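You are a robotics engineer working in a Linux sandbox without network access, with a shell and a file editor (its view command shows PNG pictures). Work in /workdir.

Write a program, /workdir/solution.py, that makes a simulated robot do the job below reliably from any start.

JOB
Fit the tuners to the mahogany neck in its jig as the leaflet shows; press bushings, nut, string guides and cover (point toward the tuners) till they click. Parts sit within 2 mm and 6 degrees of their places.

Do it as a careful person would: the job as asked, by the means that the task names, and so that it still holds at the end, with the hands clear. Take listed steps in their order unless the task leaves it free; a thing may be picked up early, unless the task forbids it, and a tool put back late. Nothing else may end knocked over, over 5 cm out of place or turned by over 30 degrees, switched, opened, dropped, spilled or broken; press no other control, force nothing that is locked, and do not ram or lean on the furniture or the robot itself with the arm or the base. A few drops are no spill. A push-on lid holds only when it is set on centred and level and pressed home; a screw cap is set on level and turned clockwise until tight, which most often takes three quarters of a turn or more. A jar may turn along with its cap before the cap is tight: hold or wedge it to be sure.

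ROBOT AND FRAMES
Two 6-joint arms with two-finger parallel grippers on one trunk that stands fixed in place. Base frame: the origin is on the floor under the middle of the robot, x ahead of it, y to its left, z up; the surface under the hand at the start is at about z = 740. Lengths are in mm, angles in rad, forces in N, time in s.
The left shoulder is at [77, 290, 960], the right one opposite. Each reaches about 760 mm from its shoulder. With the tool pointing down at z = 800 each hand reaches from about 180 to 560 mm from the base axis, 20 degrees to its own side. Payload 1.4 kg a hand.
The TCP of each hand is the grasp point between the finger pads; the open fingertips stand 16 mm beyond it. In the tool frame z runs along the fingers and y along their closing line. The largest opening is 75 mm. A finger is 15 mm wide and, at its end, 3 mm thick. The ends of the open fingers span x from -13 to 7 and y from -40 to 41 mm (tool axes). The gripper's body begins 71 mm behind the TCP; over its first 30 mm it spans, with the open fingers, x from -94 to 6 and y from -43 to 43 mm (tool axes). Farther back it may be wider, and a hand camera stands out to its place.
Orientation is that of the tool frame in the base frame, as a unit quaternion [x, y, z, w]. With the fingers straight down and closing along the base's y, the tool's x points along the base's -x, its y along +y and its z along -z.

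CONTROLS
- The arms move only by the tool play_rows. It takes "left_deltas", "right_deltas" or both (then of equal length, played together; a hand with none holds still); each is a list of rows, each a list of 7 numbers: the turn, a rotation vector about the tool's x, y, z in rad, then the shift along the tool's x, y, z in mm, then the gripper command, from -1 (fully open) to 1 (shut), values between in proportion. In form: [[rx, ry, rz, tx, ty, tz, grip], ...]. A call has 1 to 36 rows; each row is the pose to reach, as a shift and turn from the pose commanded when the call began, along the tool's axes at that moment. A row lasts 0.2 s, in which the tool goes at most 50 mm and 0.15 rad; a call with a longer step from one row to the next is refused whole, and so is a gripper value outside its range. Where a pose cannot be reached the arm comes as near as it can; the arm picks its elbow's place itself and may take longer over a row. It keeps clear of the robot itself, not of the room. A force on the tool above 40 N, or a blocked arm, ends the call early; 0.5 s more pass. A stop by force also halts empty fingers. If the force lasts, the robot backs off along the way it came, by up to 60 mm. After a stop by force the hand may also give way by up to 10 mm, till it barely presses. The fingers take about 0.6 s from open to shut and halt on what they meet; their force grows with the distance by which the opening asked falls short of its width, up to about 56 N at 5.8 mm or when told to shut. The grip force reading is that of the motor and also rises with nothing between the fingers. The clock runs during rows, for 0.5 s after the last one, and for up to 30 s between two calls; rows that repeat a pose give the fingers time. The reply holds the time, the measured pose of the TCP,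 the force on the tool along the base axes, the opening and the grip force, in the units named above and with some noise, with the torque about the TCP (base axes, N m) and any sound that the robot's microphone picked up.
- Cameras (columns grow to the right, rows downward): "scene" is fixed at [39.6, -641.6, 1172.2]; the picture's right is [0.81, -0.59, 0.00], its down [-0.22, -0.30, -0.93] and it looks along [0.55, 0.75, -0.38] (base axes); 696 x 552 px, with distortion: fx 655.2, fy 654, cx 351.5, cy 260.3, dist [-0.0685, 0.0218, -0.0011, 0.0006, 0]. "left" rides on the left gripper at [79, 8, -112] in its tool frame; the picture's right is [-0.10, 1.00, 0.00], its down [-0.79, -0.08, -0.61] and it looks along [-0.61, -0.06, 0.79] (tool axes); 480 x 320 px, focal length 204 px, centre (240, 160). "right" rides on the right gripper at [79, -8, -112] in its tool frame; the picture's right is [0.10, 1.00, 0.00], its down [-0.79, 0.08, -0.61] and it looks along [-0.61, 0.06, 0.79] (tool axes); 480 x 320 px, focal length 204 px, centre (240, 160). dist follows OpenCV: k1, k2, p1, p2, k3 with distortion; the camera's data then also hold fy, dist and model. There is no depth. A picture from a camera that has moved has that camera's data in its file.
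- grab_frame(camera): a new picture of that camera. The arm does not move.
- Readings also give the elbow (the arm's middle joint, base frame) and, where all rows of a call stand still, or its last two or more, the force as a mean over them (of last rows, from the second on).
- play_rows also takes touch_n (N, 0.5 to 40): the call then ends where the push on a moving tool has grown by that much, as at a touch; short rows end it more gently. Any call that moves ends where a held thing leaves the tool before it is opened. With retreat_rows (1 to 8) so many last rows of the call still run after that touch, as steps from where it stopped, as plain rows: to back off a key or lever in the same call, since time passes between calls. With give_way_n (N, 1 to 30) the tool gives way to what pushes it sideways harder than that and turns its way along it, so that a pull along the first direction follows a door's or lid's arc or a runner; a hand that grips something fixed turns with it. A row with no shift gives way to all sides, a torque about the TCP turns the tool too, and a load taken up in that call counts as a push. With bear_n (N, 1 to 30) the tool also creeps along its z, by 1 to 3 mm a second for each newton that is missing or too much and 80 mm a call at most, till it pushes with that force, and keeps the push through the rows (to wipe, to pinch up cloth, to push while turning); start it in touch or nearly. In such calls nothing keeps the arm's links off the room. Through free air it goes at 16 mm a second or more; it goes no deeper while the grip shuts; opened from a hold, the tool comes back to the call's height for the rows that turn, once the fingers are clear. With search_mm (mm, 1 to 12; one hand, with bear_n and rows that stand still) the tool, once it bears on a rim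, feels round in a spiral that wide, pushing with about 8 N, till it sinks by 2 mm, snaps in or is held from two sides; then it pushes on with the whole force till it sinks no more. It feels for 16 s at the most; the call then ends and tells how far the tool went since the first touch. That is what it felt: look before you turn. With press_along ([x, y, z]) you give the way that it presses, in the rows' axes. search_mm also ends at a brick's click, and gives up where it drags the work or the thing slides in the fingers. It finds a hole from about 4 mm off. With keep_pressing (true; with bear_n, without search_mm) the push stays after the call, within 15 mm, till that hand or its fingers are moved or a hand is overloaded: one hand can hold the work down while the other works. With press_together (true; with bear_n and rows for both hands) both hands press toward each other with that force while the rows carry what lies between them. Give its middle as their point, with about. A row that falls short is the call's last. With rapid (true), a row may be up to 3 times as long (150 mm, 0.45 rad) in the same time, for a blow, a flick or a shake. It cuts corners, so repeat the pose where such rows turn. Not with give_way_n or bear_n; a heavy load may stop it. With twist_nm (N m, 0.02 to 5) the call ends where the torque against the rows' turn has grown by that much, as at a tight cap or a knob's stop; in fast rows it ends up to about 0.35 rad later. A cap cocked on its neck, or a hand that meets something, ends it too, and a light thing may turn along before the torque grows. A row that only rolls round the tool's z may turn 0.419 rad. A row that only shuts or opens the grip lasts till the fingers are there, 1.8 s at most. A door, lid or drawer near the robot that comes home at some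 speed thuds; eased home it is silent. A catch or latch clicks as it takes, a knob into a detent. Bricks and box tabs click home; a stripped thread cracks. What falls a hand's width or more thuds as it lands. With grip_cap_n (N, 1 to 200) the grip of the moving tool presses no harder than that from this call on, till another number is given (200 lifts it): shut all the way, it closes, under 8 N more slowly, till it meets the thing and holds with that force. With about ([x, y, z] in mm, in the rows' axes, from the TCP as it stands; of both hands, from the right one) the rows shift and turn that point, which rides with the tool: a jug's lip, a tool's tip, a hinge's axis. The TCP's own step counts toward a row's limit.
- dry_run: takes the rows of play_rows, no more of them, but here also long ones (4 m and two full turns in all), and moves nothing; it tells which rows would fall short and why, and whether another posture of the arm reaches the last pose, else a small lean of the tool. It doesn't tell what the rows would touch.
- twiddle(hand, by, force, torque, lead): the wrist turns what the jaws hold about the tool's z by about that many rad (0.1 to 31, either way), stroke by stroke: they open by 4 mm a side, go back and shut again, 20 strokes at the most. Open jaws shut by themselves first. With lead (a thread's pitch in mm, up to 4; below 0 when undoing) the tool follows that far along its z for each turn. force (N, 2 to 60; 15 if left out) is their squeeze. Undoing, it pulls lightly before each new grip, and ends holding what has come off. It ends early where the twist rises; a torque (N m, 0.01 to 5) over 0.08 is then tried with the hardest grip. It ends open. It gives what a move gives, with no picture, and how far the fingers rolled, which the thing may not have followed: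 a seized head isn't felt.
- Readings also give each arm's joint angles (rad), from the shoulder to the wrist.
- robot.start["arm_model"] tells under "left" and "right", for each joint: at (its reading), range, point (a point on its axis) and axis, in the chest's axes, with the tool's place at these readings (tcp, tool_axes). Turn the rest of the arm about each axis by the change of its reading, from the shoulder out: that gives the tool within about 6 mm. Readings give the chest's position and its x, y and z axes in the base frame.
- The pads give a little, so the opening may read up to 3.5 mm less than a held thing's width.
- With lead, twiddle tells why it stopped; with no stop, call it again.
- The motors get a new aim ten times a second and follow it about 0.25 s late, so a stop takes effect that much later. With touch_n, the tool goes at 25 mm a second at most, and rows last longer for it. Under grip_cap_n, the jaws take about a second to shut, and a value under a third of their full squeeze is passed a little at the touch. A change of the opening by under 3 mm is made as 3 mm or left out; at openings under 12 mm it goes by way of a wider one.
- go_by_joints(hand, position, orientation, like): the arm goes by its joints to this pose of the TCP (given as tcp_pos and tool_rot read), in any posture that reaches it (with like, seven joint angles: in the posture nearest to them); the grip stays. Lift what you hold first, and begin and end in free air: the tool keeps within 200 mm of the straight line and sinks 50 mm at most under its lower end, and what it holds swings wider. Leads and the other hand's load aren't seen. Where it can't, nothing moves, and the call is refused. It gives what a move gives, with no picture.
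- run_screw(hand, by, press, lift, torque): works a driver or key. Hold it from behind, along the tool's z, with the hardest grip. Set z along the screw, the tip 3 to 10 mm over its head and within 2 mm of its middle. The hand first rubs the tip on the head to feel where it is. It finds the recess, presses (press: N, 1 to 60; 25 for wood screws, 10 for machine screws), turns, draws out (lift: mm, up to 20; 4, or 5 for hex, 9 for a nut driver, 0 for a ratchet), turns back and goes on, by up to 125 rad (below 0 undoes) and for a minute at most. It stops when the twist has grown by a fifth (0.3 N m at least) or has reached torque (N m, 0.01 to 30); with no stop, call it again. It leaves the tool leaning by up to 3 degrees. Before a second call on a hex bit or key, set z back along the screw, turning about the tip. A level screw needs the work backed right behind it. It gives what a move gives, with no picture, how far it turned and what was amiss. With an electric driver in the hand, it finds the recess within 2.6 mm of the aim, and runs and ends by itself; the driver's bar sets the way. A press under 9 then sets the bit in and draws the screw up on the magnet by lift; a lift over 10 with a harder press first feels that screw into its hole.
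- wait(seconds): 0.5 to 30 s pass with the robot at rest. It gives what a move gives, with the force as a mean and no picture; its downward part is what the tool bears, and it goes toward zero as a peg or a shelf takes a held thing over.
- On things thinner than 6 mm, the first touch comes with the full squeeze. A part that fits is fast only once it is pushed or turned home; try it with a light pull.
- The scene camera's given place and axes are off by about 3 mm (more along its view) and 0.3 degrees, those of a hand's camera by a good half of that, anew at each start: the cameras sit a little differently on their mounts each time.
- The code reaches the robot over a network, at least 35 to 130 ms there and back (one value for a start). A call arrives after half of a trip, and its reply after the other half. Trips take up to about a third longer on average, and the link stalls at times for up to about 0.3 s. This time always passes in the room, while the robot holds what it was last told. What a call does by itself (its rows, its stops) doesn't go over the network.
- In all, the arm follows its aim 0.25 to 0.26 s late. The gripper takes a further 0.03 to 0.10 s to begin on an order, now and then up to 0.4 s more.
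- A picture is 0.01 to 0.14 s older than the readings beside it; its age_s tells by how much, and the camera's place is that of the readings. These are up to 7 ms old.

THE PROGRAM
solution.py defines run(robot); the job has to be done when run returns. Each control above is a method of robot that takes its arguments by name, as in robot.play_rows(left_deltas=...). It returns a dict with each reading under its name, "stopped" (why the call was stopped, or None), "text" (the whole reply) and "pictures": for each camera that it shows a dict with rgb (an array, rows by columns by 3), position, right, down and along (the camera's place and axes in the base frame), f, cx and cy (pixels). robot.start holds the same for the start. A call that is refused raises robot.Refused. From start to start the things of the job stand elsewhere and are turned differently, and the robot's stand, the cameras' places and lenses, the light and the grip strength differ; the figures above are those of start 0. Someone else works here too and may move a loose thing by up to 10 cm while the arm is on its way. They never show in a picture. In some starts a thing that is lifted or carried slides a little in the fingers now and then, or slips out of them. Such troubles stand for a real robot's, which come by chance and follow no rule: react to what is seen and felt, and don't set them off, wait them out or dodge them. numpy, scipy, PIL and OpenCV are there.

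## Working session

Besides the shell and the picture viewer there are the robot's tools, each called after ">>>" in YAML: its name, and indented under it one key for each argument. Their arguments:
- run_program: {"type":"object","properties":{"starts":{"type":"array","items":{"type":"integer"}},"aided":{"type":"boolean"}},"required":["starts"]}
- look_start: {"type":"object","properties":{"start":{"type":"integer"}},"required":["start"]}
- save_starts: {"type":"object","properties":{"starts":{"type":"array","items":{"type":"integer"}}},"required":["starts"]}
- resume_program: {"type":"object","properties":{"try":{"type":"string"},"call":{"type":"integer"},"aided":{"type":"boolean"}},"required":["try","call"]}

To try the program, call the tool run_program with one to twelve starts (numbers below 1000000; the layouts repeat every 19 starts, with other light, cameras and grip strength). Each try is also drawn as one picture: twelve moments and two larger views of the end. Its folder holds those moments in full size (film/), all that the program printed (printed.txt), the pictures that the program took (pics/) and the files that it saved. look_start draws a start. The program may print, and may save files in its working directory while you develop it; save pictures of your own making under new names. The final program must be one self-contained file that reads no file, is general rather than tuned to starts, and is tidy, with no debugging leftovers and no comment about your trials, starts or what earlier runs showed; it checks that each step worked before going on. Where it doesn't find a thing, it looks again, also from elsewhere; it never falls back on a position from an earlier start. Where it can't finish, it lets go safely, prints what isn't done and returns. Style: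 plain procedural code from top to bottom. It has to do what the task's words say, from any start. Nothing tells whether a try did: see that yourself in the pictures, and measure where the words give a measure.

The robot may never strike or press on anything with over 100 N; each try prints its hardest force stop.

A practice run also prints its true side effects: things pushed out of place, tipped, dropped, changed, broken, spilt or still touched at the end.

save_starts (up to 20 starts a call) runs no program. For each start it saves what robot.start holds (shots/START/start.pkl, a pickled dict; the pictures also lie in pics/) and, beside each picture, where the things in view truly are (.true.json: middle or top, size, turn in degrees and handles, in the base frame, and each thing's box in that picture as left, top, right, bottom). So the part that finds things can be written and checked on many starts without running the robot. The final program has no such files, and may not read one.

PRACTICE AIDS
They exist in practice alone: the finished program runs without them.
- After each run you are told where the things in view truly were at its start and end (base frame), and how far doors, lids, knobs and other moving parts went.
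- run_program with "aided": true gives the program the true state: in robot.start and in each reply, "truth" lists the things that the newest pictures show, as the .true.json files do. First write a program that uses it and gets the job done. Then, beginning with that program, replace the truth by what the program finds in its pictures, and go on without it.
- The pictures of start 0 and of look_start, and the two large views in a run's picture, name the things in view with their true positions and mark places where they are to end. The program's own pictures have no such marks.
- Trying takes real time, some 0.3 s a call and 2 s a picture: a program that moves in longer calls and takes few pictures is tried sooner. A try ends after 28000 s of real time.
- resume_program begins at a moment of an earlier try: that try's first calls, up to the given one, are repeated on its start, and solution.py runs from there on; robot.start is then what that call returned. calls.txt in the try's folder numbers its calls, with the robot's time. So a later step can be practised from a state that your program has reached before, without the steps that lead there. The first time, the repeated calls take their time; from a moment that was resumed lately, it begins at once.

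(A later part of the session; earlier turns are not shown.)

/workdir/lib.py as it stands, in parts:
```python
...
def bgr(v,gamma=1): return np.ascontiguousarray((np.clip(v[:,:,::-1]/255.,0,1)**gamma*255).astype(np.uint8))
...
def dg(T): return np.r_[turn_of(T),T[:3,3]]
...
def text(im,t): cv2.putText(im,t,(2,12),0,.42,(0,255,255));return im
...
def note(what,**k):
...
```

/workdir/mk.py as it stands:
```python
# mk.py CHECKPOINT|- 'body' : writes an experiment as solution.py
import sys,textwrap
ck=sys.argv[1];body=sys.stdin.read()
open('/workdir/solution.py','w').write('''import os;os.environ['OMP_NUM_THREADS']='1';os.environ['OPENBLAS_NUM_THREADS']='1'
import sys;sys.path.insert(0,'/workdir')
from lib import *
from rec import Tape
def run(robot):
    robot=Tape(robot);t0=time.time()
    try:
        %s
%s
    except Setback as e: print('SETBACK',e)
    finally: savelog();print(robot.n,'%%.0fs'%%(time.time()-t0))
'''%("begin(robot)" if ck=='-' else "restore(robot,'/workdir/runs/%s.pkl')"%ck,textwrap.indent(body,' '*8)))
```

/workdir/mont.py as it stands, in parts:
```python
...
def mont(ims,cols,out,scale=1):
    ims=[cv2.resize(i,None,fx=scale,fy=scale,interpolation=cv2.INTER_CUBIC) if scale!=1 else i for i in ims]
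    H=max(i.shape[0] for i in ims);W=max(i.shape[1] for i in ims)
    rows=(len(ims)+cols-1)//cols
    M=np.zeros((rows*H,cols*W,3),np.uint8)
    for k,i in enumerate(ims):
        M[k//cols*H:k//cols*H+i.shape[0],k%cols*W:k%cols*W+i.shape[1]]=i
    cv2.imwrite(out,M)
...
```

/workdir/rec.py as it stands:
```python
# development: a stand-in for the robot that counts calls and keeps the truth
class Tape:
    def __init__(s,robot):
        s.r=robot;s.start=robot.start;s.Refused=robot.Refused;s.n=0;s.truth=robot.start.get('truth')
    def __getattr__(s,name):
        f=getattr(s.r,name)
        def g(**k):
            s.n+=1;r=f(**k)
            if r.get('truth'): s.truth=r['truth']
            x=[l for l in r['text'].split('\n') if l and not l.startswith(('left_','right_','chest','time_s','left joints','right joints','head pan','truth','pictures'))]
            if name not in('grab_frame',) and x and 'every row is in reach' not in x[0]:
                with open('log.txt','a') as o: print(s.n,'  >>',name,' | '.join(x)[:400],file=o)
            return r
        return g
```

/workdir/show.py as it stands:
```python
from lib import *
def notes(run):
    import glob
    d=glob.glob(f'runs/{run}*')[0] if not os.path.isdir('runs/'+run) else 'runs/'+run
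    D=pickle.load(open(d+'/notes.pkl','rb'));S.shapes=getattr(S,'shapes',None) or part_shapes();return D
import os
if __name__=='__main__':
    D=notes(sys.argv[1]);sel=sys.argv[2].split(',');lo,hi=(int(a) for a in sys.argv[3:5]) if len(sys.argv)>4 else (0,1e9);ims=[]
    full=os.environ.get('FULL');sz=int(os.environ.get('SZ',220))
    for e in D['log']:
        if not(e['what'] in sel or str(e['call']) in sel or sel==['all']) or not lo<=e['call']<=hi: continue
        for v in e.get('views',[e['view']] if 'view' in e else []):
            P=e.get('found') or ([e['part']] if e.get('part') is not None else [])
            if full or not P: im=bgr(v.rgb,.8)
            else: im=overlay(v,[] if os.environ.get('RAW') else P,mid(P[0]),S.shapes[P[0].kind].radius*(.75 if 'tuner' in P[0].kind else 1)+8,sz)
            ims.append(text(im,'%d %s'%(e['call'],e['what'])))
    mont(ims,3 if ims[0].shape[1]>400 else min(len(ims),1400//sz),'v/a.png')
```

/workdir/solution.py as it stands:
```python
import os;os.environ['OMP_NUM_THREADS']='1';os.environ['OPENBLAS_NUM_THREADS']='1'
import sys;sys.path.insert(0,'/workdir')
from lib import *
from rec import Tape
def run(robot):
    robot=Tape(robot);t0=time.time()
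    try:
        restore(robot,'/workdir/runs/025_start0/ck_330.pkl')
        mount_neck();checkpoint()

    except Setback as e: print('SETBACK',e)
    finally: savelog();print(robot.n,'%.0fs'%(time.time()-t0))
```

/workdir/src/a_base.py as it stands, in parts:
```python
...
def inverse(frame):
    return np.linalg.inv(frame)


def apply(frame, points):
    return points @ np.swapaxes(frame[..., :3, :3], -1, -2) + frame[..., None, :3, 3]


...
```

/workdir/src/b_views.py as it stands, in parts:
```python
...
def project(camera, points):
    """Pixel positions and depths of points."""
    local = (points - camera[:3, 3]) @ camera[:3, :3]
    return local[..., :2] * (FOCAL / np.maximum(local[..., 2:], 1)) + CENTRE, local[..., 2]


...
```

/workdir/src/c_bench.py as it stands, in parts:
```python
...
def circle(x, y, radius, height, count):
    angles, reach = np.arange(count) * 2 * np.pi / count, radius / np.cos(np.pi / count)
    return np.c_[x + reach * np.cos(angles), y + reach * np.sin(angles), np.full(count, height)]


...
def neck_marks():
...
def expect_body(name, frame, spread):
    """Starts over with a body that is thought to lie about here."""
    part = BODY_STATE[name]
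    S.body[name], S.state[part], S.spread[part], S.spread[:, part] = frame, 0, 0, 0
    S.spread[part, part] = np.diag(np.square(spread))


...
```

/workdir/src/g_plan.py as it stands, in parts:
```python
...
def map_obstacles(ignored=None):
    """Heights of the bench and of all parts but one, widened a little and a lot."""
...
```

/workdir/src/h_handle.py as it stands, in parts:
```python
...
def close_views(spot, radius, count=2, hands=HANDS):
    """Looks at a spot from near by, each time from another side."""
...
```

```bash
cd /workdir; cat runs/026_start0/log.txt | grep -v 'nudge' | cut -c1-190 | head -70; python show.py 026 pic,carried,placed
```

```text
330 neckgrip choice=[90.  0. 15.] cost=1.05
335 pic view=m165/85%
337 settle miss=[-1.2 -0.8  0.7] across=2 q3=1.07
338 shut miss=[-0.1 -0.1  0.1  1.4  0.8 -0.5] width=46.60
339 carried view=m105/77% change=[ 0.   0.3 -0.2 -0.9 -0.6 -0.3] neck=[  0.1   0.2   0.6 115.8  -9.4 764.1] f=[-4.2 -0.4  0.4]
341 carried view=m101/74% change=[ 0.2  0.3  0.2  0.2 -0.8 -0.2] neck=[  0.2   0.3   0.7 116.6 -10.6 765.8] f=[-3.3 -0.4 -3.5]
343 carried view=m111/75% change=[-0.1  0.1 -0.  -0.2 -0.1  0.3] neck=[  0.1   1.5   0.8 110.4 -11.2 788.6] f=[-5.   0.8 -5.4]
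346 carried view=m125/59% change=[-0.1 -0.4  0.1  0.7  0.   0.4] neck=[  0.2  -0.2   0.1  -0.5   2.  812.7] f=[ 2.8 -0.8 -6.1]
349 carried view=m291/48% change=[ 0.1  0.1 -0.2 -1.3  1.9 -1.4] neck=[  0.3  -0.1  -0.2  -2.4   3.4 811.1] f=[ 2.6 -0.4 -4.5]
349 steer head=[  2.4  -3.4 -10.4] heel=[  1.   -3.4 -12.8] roll=0.07
350 steer head=[ 0.2 -2.5 -4.3] heel=[-0.3 -2.5 -4. ] roll=0.23
351 steer head=[-1.9 -1.  -0.9] heel=[-0.7 -1.   0.4] roll=0.33
352 steer head=[-1.   0.2 -0.4] heel=[-0.2  0.3  2.5] roll=0.18
353 steer head=[1.6 0.9 1.2] heel=[1.7 0.9 2.4] roll=-0.32
354 steer head=[3.4 0.8 1.9] heel=[2.6 0.8 3. ] roll=-0.85
356 carried view=m309/51% change=[ 0.   0.1  0.   0.4  0.1 -0.2] neck=[  0.2   0.7  -0.   -1.2  -0.6 798.7] f=[-1.7  0.2 -4.8]
356 steer head=[ 1.2  0.6 -0. ] heel=[ 1.   0.6 -1.7] roll=-0.71
357 steer head=[-1.3  0.8 -0.9] heel=[ 1.3  0.8 -2.1] roll=-0.54
358 steer head=[-1.3  0.3 -0.4] heel=[ 0.4  0.3 -3.2] roll=-0.37
359 steer head=[0.6 1.1 1.2] heel=[-1.   1.1 -1.1] roll=-0.63
360 steer head=[ 0.4  1.5 -0.7] heel=[-1.1  1.5  0.6] roll=-0.64
361 steer head=[-0.1  0.3 -0.2] heel=[-1.5  0.3  1.1] roll=-0.66
363 carried view=m315/52% change=[ 0.1 -0.   0.  -0.3  0.1  0. ] neck=[ -0.1   0.6  -0.1  -0.3  -0.1 798.9] f=[-1.1 -0.4 -4.1]
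363 steer head=[ 0.3  0.1 -9.2] heel=[-1.   0.1 -8.5] roll=-0.63
364 steer head=[-4.9  1.1 -7.5] heel=[-6.8  1.2 -1.6] roll=0.47
365 steer head=[-4.5  1.9 -6.9] heel=[-6.9  2.   2.1] roll=0.85
366 steer head=[-4.2  1.4 -5.5] heel=[-1.9  1.5  4.1] roll=0.29
367 steer head=[-3.9  0.7 -3.9] heel=[0.3 0.8 3.7] roll=0.14
368 steer head=[ 1.1 -3.9  6.8] heel=[ 4.5 -3.8 -0.7] roll=-0.87
370 carried view=m305/51% change=[-0.2 -0.3  0.2  0.3  0.3  1. ] neck=[  0.4   0.7   0.3  -2.    3.3 784.6] f=[-4.   0.9 -4.5]
370 steer head=[ 2.  -3.3 -7.1] heel=[  5.2  -3.2 -11. ] roll=-0.66
371 steer head=[ 1.1 -1.6  3. ] heel=[ 4.1 -1.6 -0.2] roll=-0.79
372 steer head=[ 1.1 -1.4  3.8] heel=[ 1.1 -1.4 -0.8] roll=-0.50
373 steer head=[ 1.4 -1.   3.9] heel=[-0.1 -1.  -0.9] roll=-0.57
374 steer head=[ 1.2 -0.8  3.6] heel=[-0.1 -0.8 -0.5] roll=-0.50
375 steer head=[ 0.9 -0.2  2.5] heel=[-0.3 -0.2 -0. ] roll=-0.48
377 carried view=m283/48% change=[-0.1 -0.1  0.   0.4  0.6  0.8] neck=[ -0.1   0.3  -0.3  -0.2  -0.5 777.8] f=[-3.4  0.6 -5.1]
377 steer head=[ 0.2  0.5 -6.8] heel=[-2.7  0.5 -6.2] roll=-0.31
378 steer head=[ 0.5  0.8 -4. ] heel=[-2.2  0.8 -1.6] roll=-0.49
379 steer head=[-1.2  0.3 -3.5] heel=[-2.9  0.3 -1.8] roll=-0.53
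380 steer head=[-0.9  0.5 -4. ] heel=[-3.6  0.5 -1.5] roll=-0.58
381 steer head=[-0.9  0.8 -3.4] heel=[-4.7  0.8 -1.3] roll=-0.25
382 steer head=[-2.1 -0.1 -2.7] heel=[-3.7 -0.1 -1.1] roll=0.09
384 carried view=m284/48% change=[ 0.  -0.2 -0.  -0.3  0.2  0.4] neck=[ -0.2  -0.4  -0.2   1.5   0.6 773.8] f=[0.6 1.9 4.3]
386 carried view=m255/43% change=[ 0.  -0.  -0.   0.9  0.3  0.8] neck=[ -0.1  -0.5  -0.4   0.6   0.7 773.4] f=[-0.8  2.3  8.1]
389 placed view=m177/75% neck=[ -0.2  -0.2  -0.4   0.2   0.7 772.6]
390 placed view=m294/50% neck=[ -0.1   0.3  -0.5  -0.7   0.9 771.6]
390 checkpoint name=None
```

View /workdir/v/a.png

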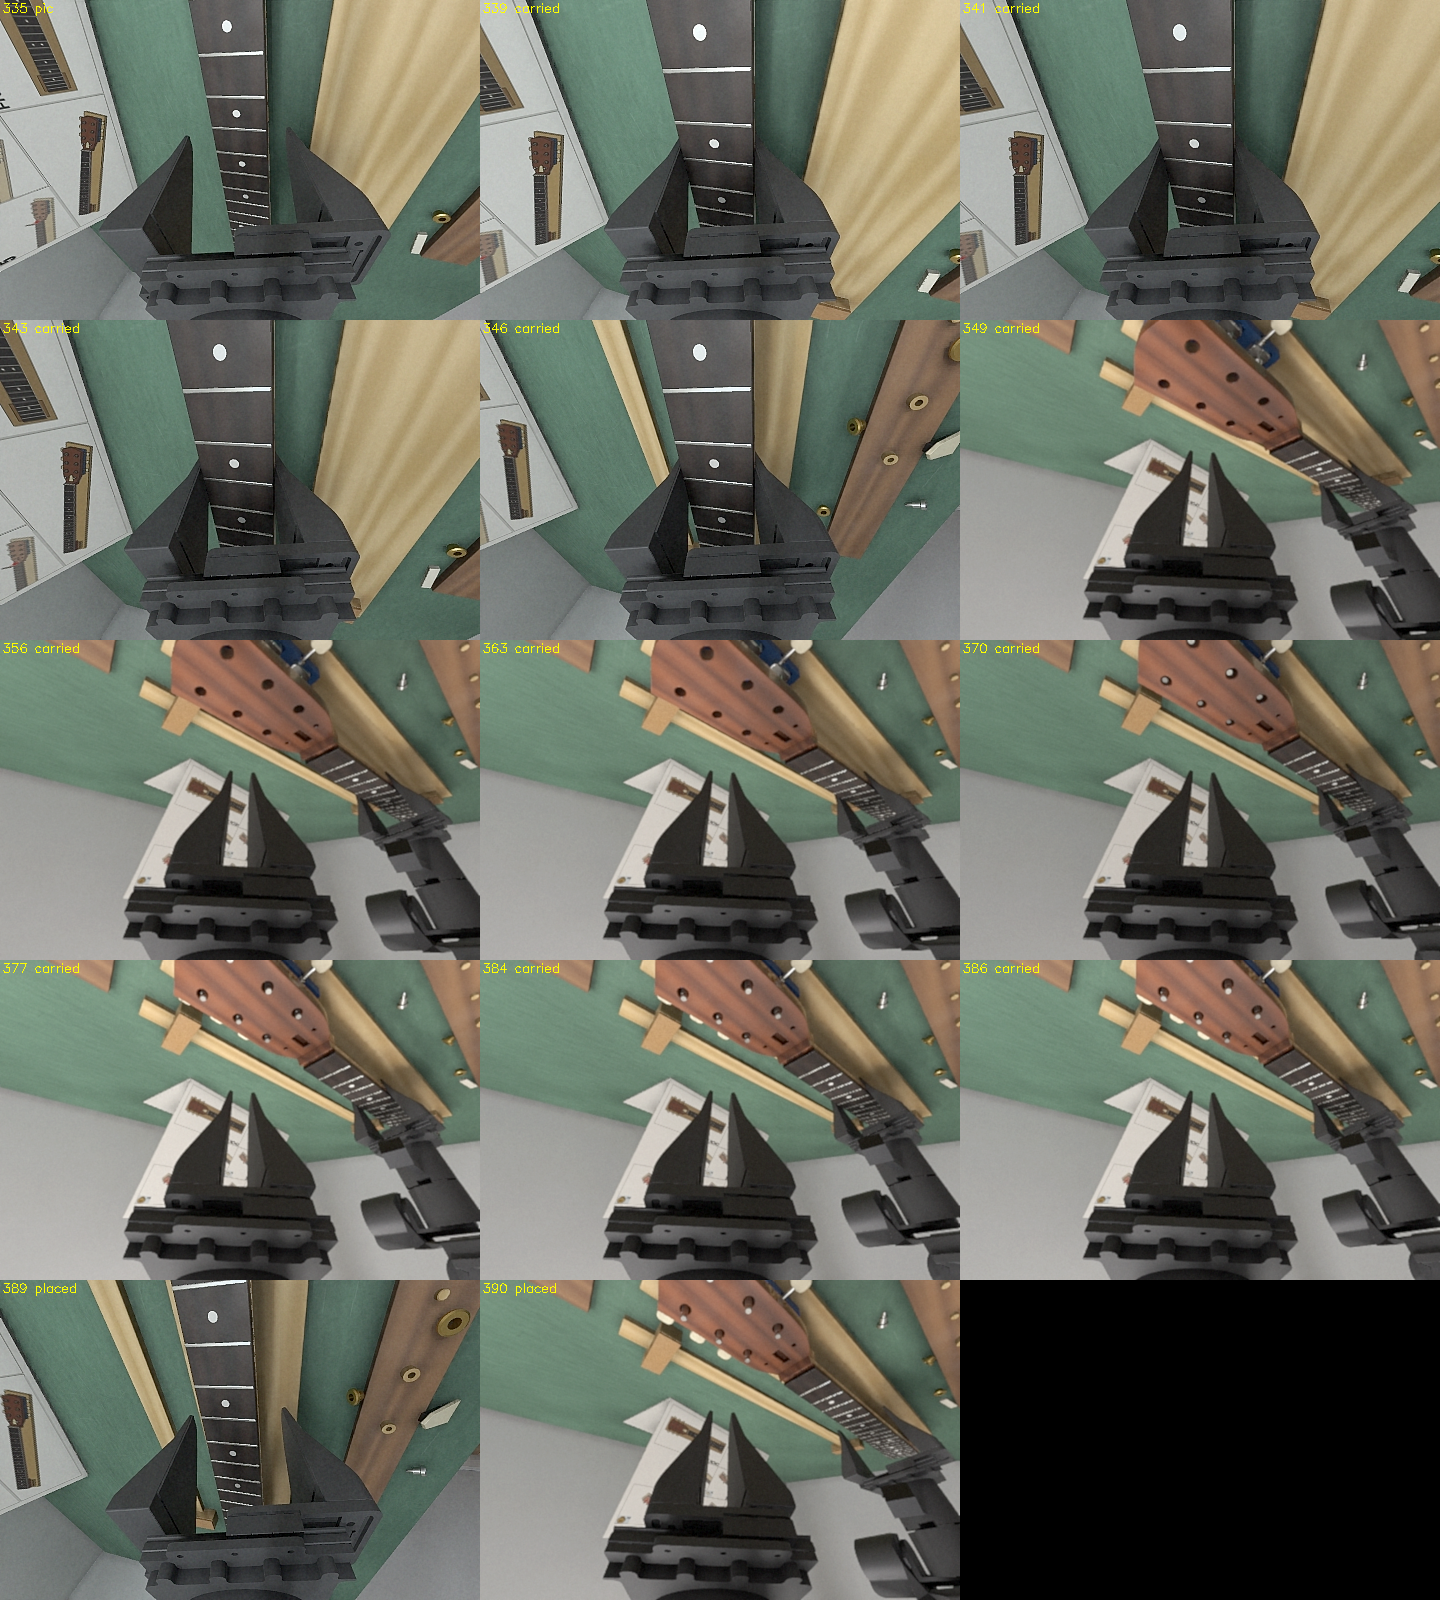

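```bash
cd /workdir; cat runs/026_start0/log.txt | grep 'nudge' | cut -c1-190 | sed 's/\.00//g; s/0,/,/g' | head -26
```

```text
337 nudge ask=,30.1,-10.8,-27.8,-5.7,4 cmd=,30.1,-10.8,-27.8,-5.7,13.60 got=-2,39,-19,-26,-7,5
350 nudge ask=7,31.4,,-25.7,-1.7,10.20 cmd=13.4,51.5,,-25.7,-1.7,19.80 got=5,2,5,-27,-3,5
351 nudge ask=5.6,12.2,,-8,,6.30 cmd=5.6,12.2,,-8,,6.30 got=4,11,3,-15,-2,7
352 nudge ask=2.3,1,,4.2,,0 cmd=2.3,1,,13.8,,0 got=2,2,2,,,3
353 nudge ask=1.6,,-6.6,13.3,4.6,0 cmd=1.6,,-9.8,13.3,12.6,0 got=3,,,12,3,0
354 nudge ask=,,-8.9,7.5,3.3,0 cmd=,,-8.9,7.5,3.3,0 got=,1,-2,5,,0
355 nudge ask=,,-10.3,2.7,3.3,0 cmd=,,-10.3,2.7,3.3,0 got=2,2,-1,5,6,-1
357 nudge ask=,,,-4.7,1.3,0 cmd=,,,-14.3,1.3,0 got=-2,,-4,,1,5
358 nudge ask=,1.6,,-2,1,-5 cmd=,4,,-2,1,-9 got=2,,,-1,,-4
359 nudge ask=-3.2,4.7,,-2.4,-6.3,-5.70 cmd=-8,4.7,,-2.4,-15.9,-5.70 got=-4,5,-1,,-1,-5
360 nudge ask=-4.1,,,,-4.2,-1 cmd=-4.1,,,,-4.2,-1 got=-3,,,-2,-7,0
361 nudge ask=-3.5,0.9,,,,-1.90 cmd=-3.5,0.9,,,,-1.90 got=-2,2,,-2,-2,-2
362 nudge ask=-0.6,,,,,0 cmd=-0.6,,,,,0 got=-2,,,,,0
364 nudge ask=-0.5,16.4,15.4,-34.8,,0 cmd=-0.5,16.5,22.6,-38,,0 got=-1,14,3,-35,-9,-1
365 nudge ask=,,18.6,-5.8,8.6,0 cmd=,,18.6,-5.8,9.4,0 got=,,16,-21,-5,1
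366 nudge ask=,,6.8,12.6,13.2,0 cmd=,,6.8,22.2,13.2,0 got=,,3,5,,9
367 nudge ask=2.4,,,11.1,14.6,-6.50 cmd=8.4,,,11.1,14.6,-6.50 got=5,,2,4,5,4
368 nudge ask=2.3,,,5.8,10.1,-8.70 cmd=2.3,,,5.8,10.1,-8.70 got=2,2,5,1,28,-13
369 nudge ask=2.6,,-8.8,,-14.9,-1.20 cmd=2.6,,-14.4,,-24.5,-1.20 got=,2,-1,2,-2,2
371 nudge ask=4.5,26.6,,-34.6,-6.6,0 cmd=4.5,29.8,,-42.6,-6.6,0 got=3,26,,-24,-1,0
372 nudge ask=0.7,,-2.7,-7.5,-6.7,-3.80 cmd=0.7,,-2.7,-7.5,-6.7,-3.80 got=,3,-2,-6,-4,-3
373 nudge ask=,,-4.4,,-8.3,0 cmd=,,-4.4,,-8.3,0 got=2,2,-5,,,-4
374 nudge ask=,,-3.2,,-8.3,3.30 cmd=,,-3.2,,-8.3,9.70 got=,,,,,2
375 nudge ask=,,-3.1,,-7.3,2.70 cmd=,,-3.1,,-7.3,2.70 got=,,-2,,-5,2
376 nudge ask=-2.2,,-2,,-6.4,0 cmd=-7,,-2,,-6.4,0 got=-2,2,-4,2,-2,-2
378 nudge ask=-1.1,17.4,,-9.1,,2.80 cmd=-1.1,23.1,,-9.1,,2.80 got=-2,9,,-5,-3,0
```

```bash
cd /workdir; python mk.py 026_start0/ck_390 <<'E'
S.marks=S.marks
map_obstacles()
N=S.body['neck'].copy()
for spot,r,n in (((0,0,785),45,4),((0,90,788),20,3)):
    V=[]
    import lib
    look0=lib.look
    def lk(h):
        expect_body('neck',N,[.01,.02,.01,2,2,3]);v=look0(h);note('pic',view=v,neck=dg(S.body['neck']),cam=v.camera[:3,3],sd=np.sqrt(np.diag(S.spread)[83:86]));return v
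    lib.look=lk
    close_views(np.array(spot,float),r,n)
    lib.look=look0
E
```

```text
(no output)
```

>>> resume_program:
  try: "runs/026_start0"
  call: 390
  aided: true

```text
start 0: the program ran to its end; ended at 513 s after 37 calls; force stops 0; side effects: none; picture: runs/027_start0/film.png
truly, at the start (base frame, mm): mahogany neck middle [605.0, 210.0, 777.0], turned -89.0 degrees; bass side tuner middle [390.0, -178.0, 767.0], turned -9.0 degrees; bass side tuner middle [501.0, -172.0, 767.0], turned 24.0 degrees; bass side tuner middle [565.0, -140.0, 767.0], turned -104.0 degrees; treble side tuner middle [362.0, -264.0, 767.0], turned -27.0 degrees; treble side tuner middle [474.0, -252.0, 767.0], turned -153.0 degrees; treble side tuner middle [578.0, -270.0, 767.0], turned 39.0 degrees; tuner bushing middle [352.0, 190.0, 753.0], turned 86.0 degrees; tuner bushing middle [398.0, 351.0, 744.0], turned 168.0 degrees; tuner bushing middle [396.0, -75.0, 744.0], turned -90.0 degrees; tuner bushing middle [382.0, 43.0, 753.0], turned 158.0 degrees; tuner bushing middle [392.0, 246.0, 746.0], turned 94.0 degrees; tuner bushing middle [375.0, -12.0, 753.0], turned -56.0 degrees; bone nut middle [395.0, 410.0, 742.0], turned 178.0 degrees; truss rod cover middle [332.0, 259.0, 751.0], turned 0.0 degrees; string guide middle [317.0, 328.0, 744.0], turned 25.0 degrees
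truly, at the end (base frame, mm): mahogany neck middle [494.0, 221.0, 783.0], turned -91.0 degrees; bass side tuner middle [527.0, -60.0, 777.0], turned -90.0 degrees; bass side tuner middle [527.0, -20.0, 777.0], turned -90.0 degrees; bass side tuner middle [528.0, 20.0, 777.0], turned -90.0 degrees; treble side tuner middle [456.0, -19.0, 777.0], turned 90.0 degrees; treble side tuner middle [456.0, 21.0, 777.0], turned 90.0 degrees; treble side tuner middle [456.0, -59.0, 777.0], turned 90.0 degrees; tuner bushing middle [352.0, 190.0, 753.0], turned 86.0 degrees; tuner bushing middle [398.0, 351.0, 744.0], turned 168.0 degrees; tuner bushing middle [396.0, -75.0, 744.0], turned -90.0 degrees; tuner bushing middle [382.0, 43.0, 753.0], turned 158.0 degrees; tuner bushing middle [392.0, 246.0, 746.0], turned 94.0 degrees; tuner bushing middle [375.0, -12.0, 753.0], turned -56.0 degrees; bone nut middle [395.0, 410.0, 742.0], turned 178.0 degrees; truss rod cover middle [332.0, 259.0, 751.0], turned 0.0 degrees; string guide middle [317.0, 328.0, 744.0], turned 25.0 degrees
427 15s
```

```bash
cd /workdir; cat runs/027_start0/log.txt | grep -v 'nudge' | cut -c1-190 | head -70; cat > t.py <<'E'
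from show import *
D=notes('027');E=[e for e in D['log'] if e['what']=='pic'];ims=[];M=neck_marks()
for e in E[:2]+E[-3:-1]:
    v=e['view'];N=e['body']['neck'];c=apply(N,np.array([[0,20 if len(ims)<2 else 80,14.]]))[0];uv,d=project(v.camera,c);half=105 if len(ims)<2 else 45;out=680
    k=out/(2*half*204/d);A=np.array([[k,0,out/2-k*uv[0]],[0,k,out/2-k*uv[1]]]);im=cv2.warpAffine(bgr(v.rgb,.7),A,(out,out),flags=cv2.INTER_CUBIC)
    for u,w in project(v.camera,apply(N,M[:,:3]))[0]*k+A[:,2]:
        if 0<u<out and 0<w<out: cv2.circle(im,(int(u+.5),int(w+.5)),1,(0,255,0),-1)
    ims.append(im[90:-90])
mont(ims,2,'v/a.png')
E
python t.py
```

```text
396 pic view=m272/47% neck=[ -0.1   0.2  -0.4  -0.5   1.3 770.6] cam=[-91.4 -77.4 891.5] sd=[0.5 0.5 0.6]
400 pic view=m139/36% neck=[ -0.1  -0.   -0.7  -0.7   1.3 770.6] cam=[-113.1   39.4  894.1] sd=[0.6 0.4 0.5]
404 pic view=m251/56% neck=[ -0.1  -0.1  -0.6  -0.2   1.1 770.6] cam=[  21.3 -117.7  891.2] sd=[0.3 0.7 0.5]
405   >> dry_run left hand would fall short: row 5 (row 5: the arm would meet the other arm; short by 35.0 mm and 0.087 rad; no clear posture reaches the last pose from here; it does with th
409 pic view=m423/59% neck=[  0.1  -0.   -0.6   0.    0.8 770.8] cam=[ 45.3 -36.7 933.8] sd=[0.3 0.4 0.6]
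410   >> dry_run left hand would fall short: row 5 (row 5: the arm would meet the other arm; short by 61.0 mm and 0.087 rad; no clear posture reaches the last pose from here; it does with th
411   >> dry_run left hand would fall short: row 5 (row 5: the arm would meet the other arm; short by 75.0 mm and 0.297 rad; no clear posture reaches the last pose from here; it does with th
416 pic view=m253/76% neck=[  0.    0.4  -0.5  -0.4   0.9 770.7] cam=[-16.6 -11.8 877.6] sd=[0.5 0.9 1.1]
417   >> dry_run left hand would fall short: row 5 (row 5: the arm would meet the other arm; short by 90.0 mm and 0.244 rad; no clear posture reaches the last pose from here)
422 pic view=m232/52% neck=[ -0.1   0.3  -0.6  -1.3   0.7 771. ] cam=[-77.1  25.4 879.6] sd=[0.6 0.6 0.7]
427 pic view=m239/54% neck=[  0.    0.1  -0.6  -0.5   2.  770.3] cam=[  7.   87.9 922.8] sd=[0.4 0.5 0.6]
```

View /workdir/v/a.png

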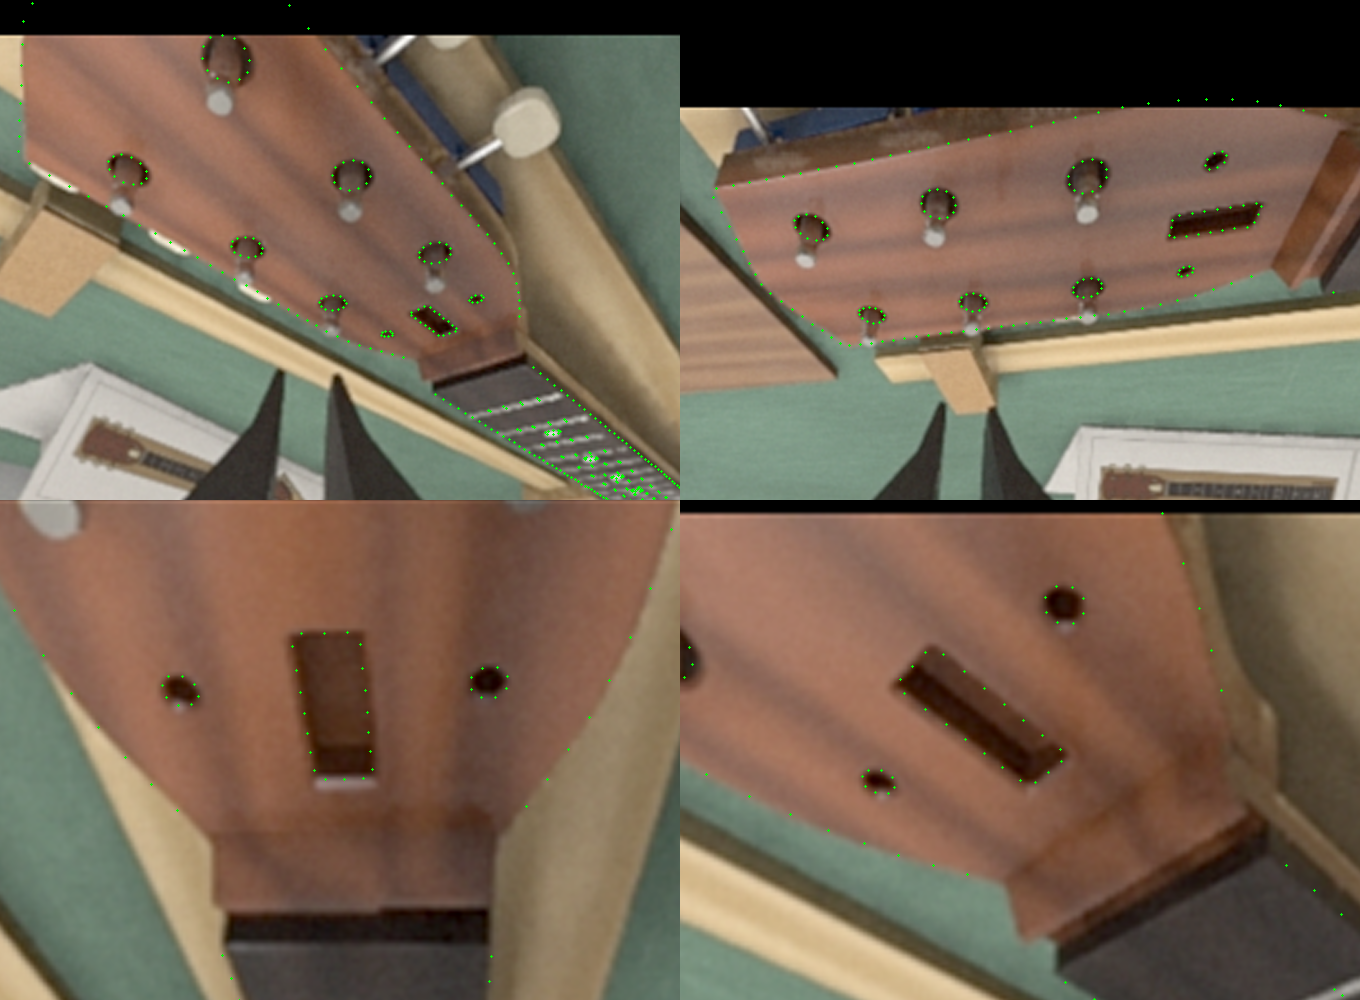

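```bash
cd /workdir
cat > t.py <<'E'
from show import *
D=notes('027');E=[e for e in D['log'] if e['what']=='pic'];ims=[]
D2=notes('025');E2=[e for e in D2['log'] if e['what']=='pic']
for e in [E[-1],E[3],E[1],E[-2],E2[1],E[0]]:
    v=e['view'];N=e['body']['neck'];c=apply(N,np.array([[0,100,20.]]))[0];uv,d=project(v.camera,c);half=32;out=460
    k=out/(2*half*204/d);A=np.array([[k,0,out/2-k*uv[0]],[0,k,out/2-k*uv[1]]]);im=cv2.warpAffine(v.rgb,A,(out,out),flags=cv2.INTER_CUBIC).astype('f4')
    im=bgr(np.clip((im-20)*1.7,0,255),.8)
    for y,z,col in ((105.9,26,(0,255,0)),(105.9,20,(0,255,255)),(100.9,20,(255,255,0)),(95,20,(255,0,255)),(95,14,(255,0,0))):
        for u,w in project(v.camera,apply(N,np.array([(x,y,z) for x in (-21.5,0,21.5)])))[0]*k+A[:,2]:
            if 0<u<out and 0<w<out: cv2.circle(im,(int(u+.5),int(w+.5)),2,col,-1)
    ims.append(text(im,str(apply(inverse(N),v.camera[None,:3,3])[0].round())))
mont(ims,3,'v/a.png')
E
python t.py
```

```text
(no output)
```

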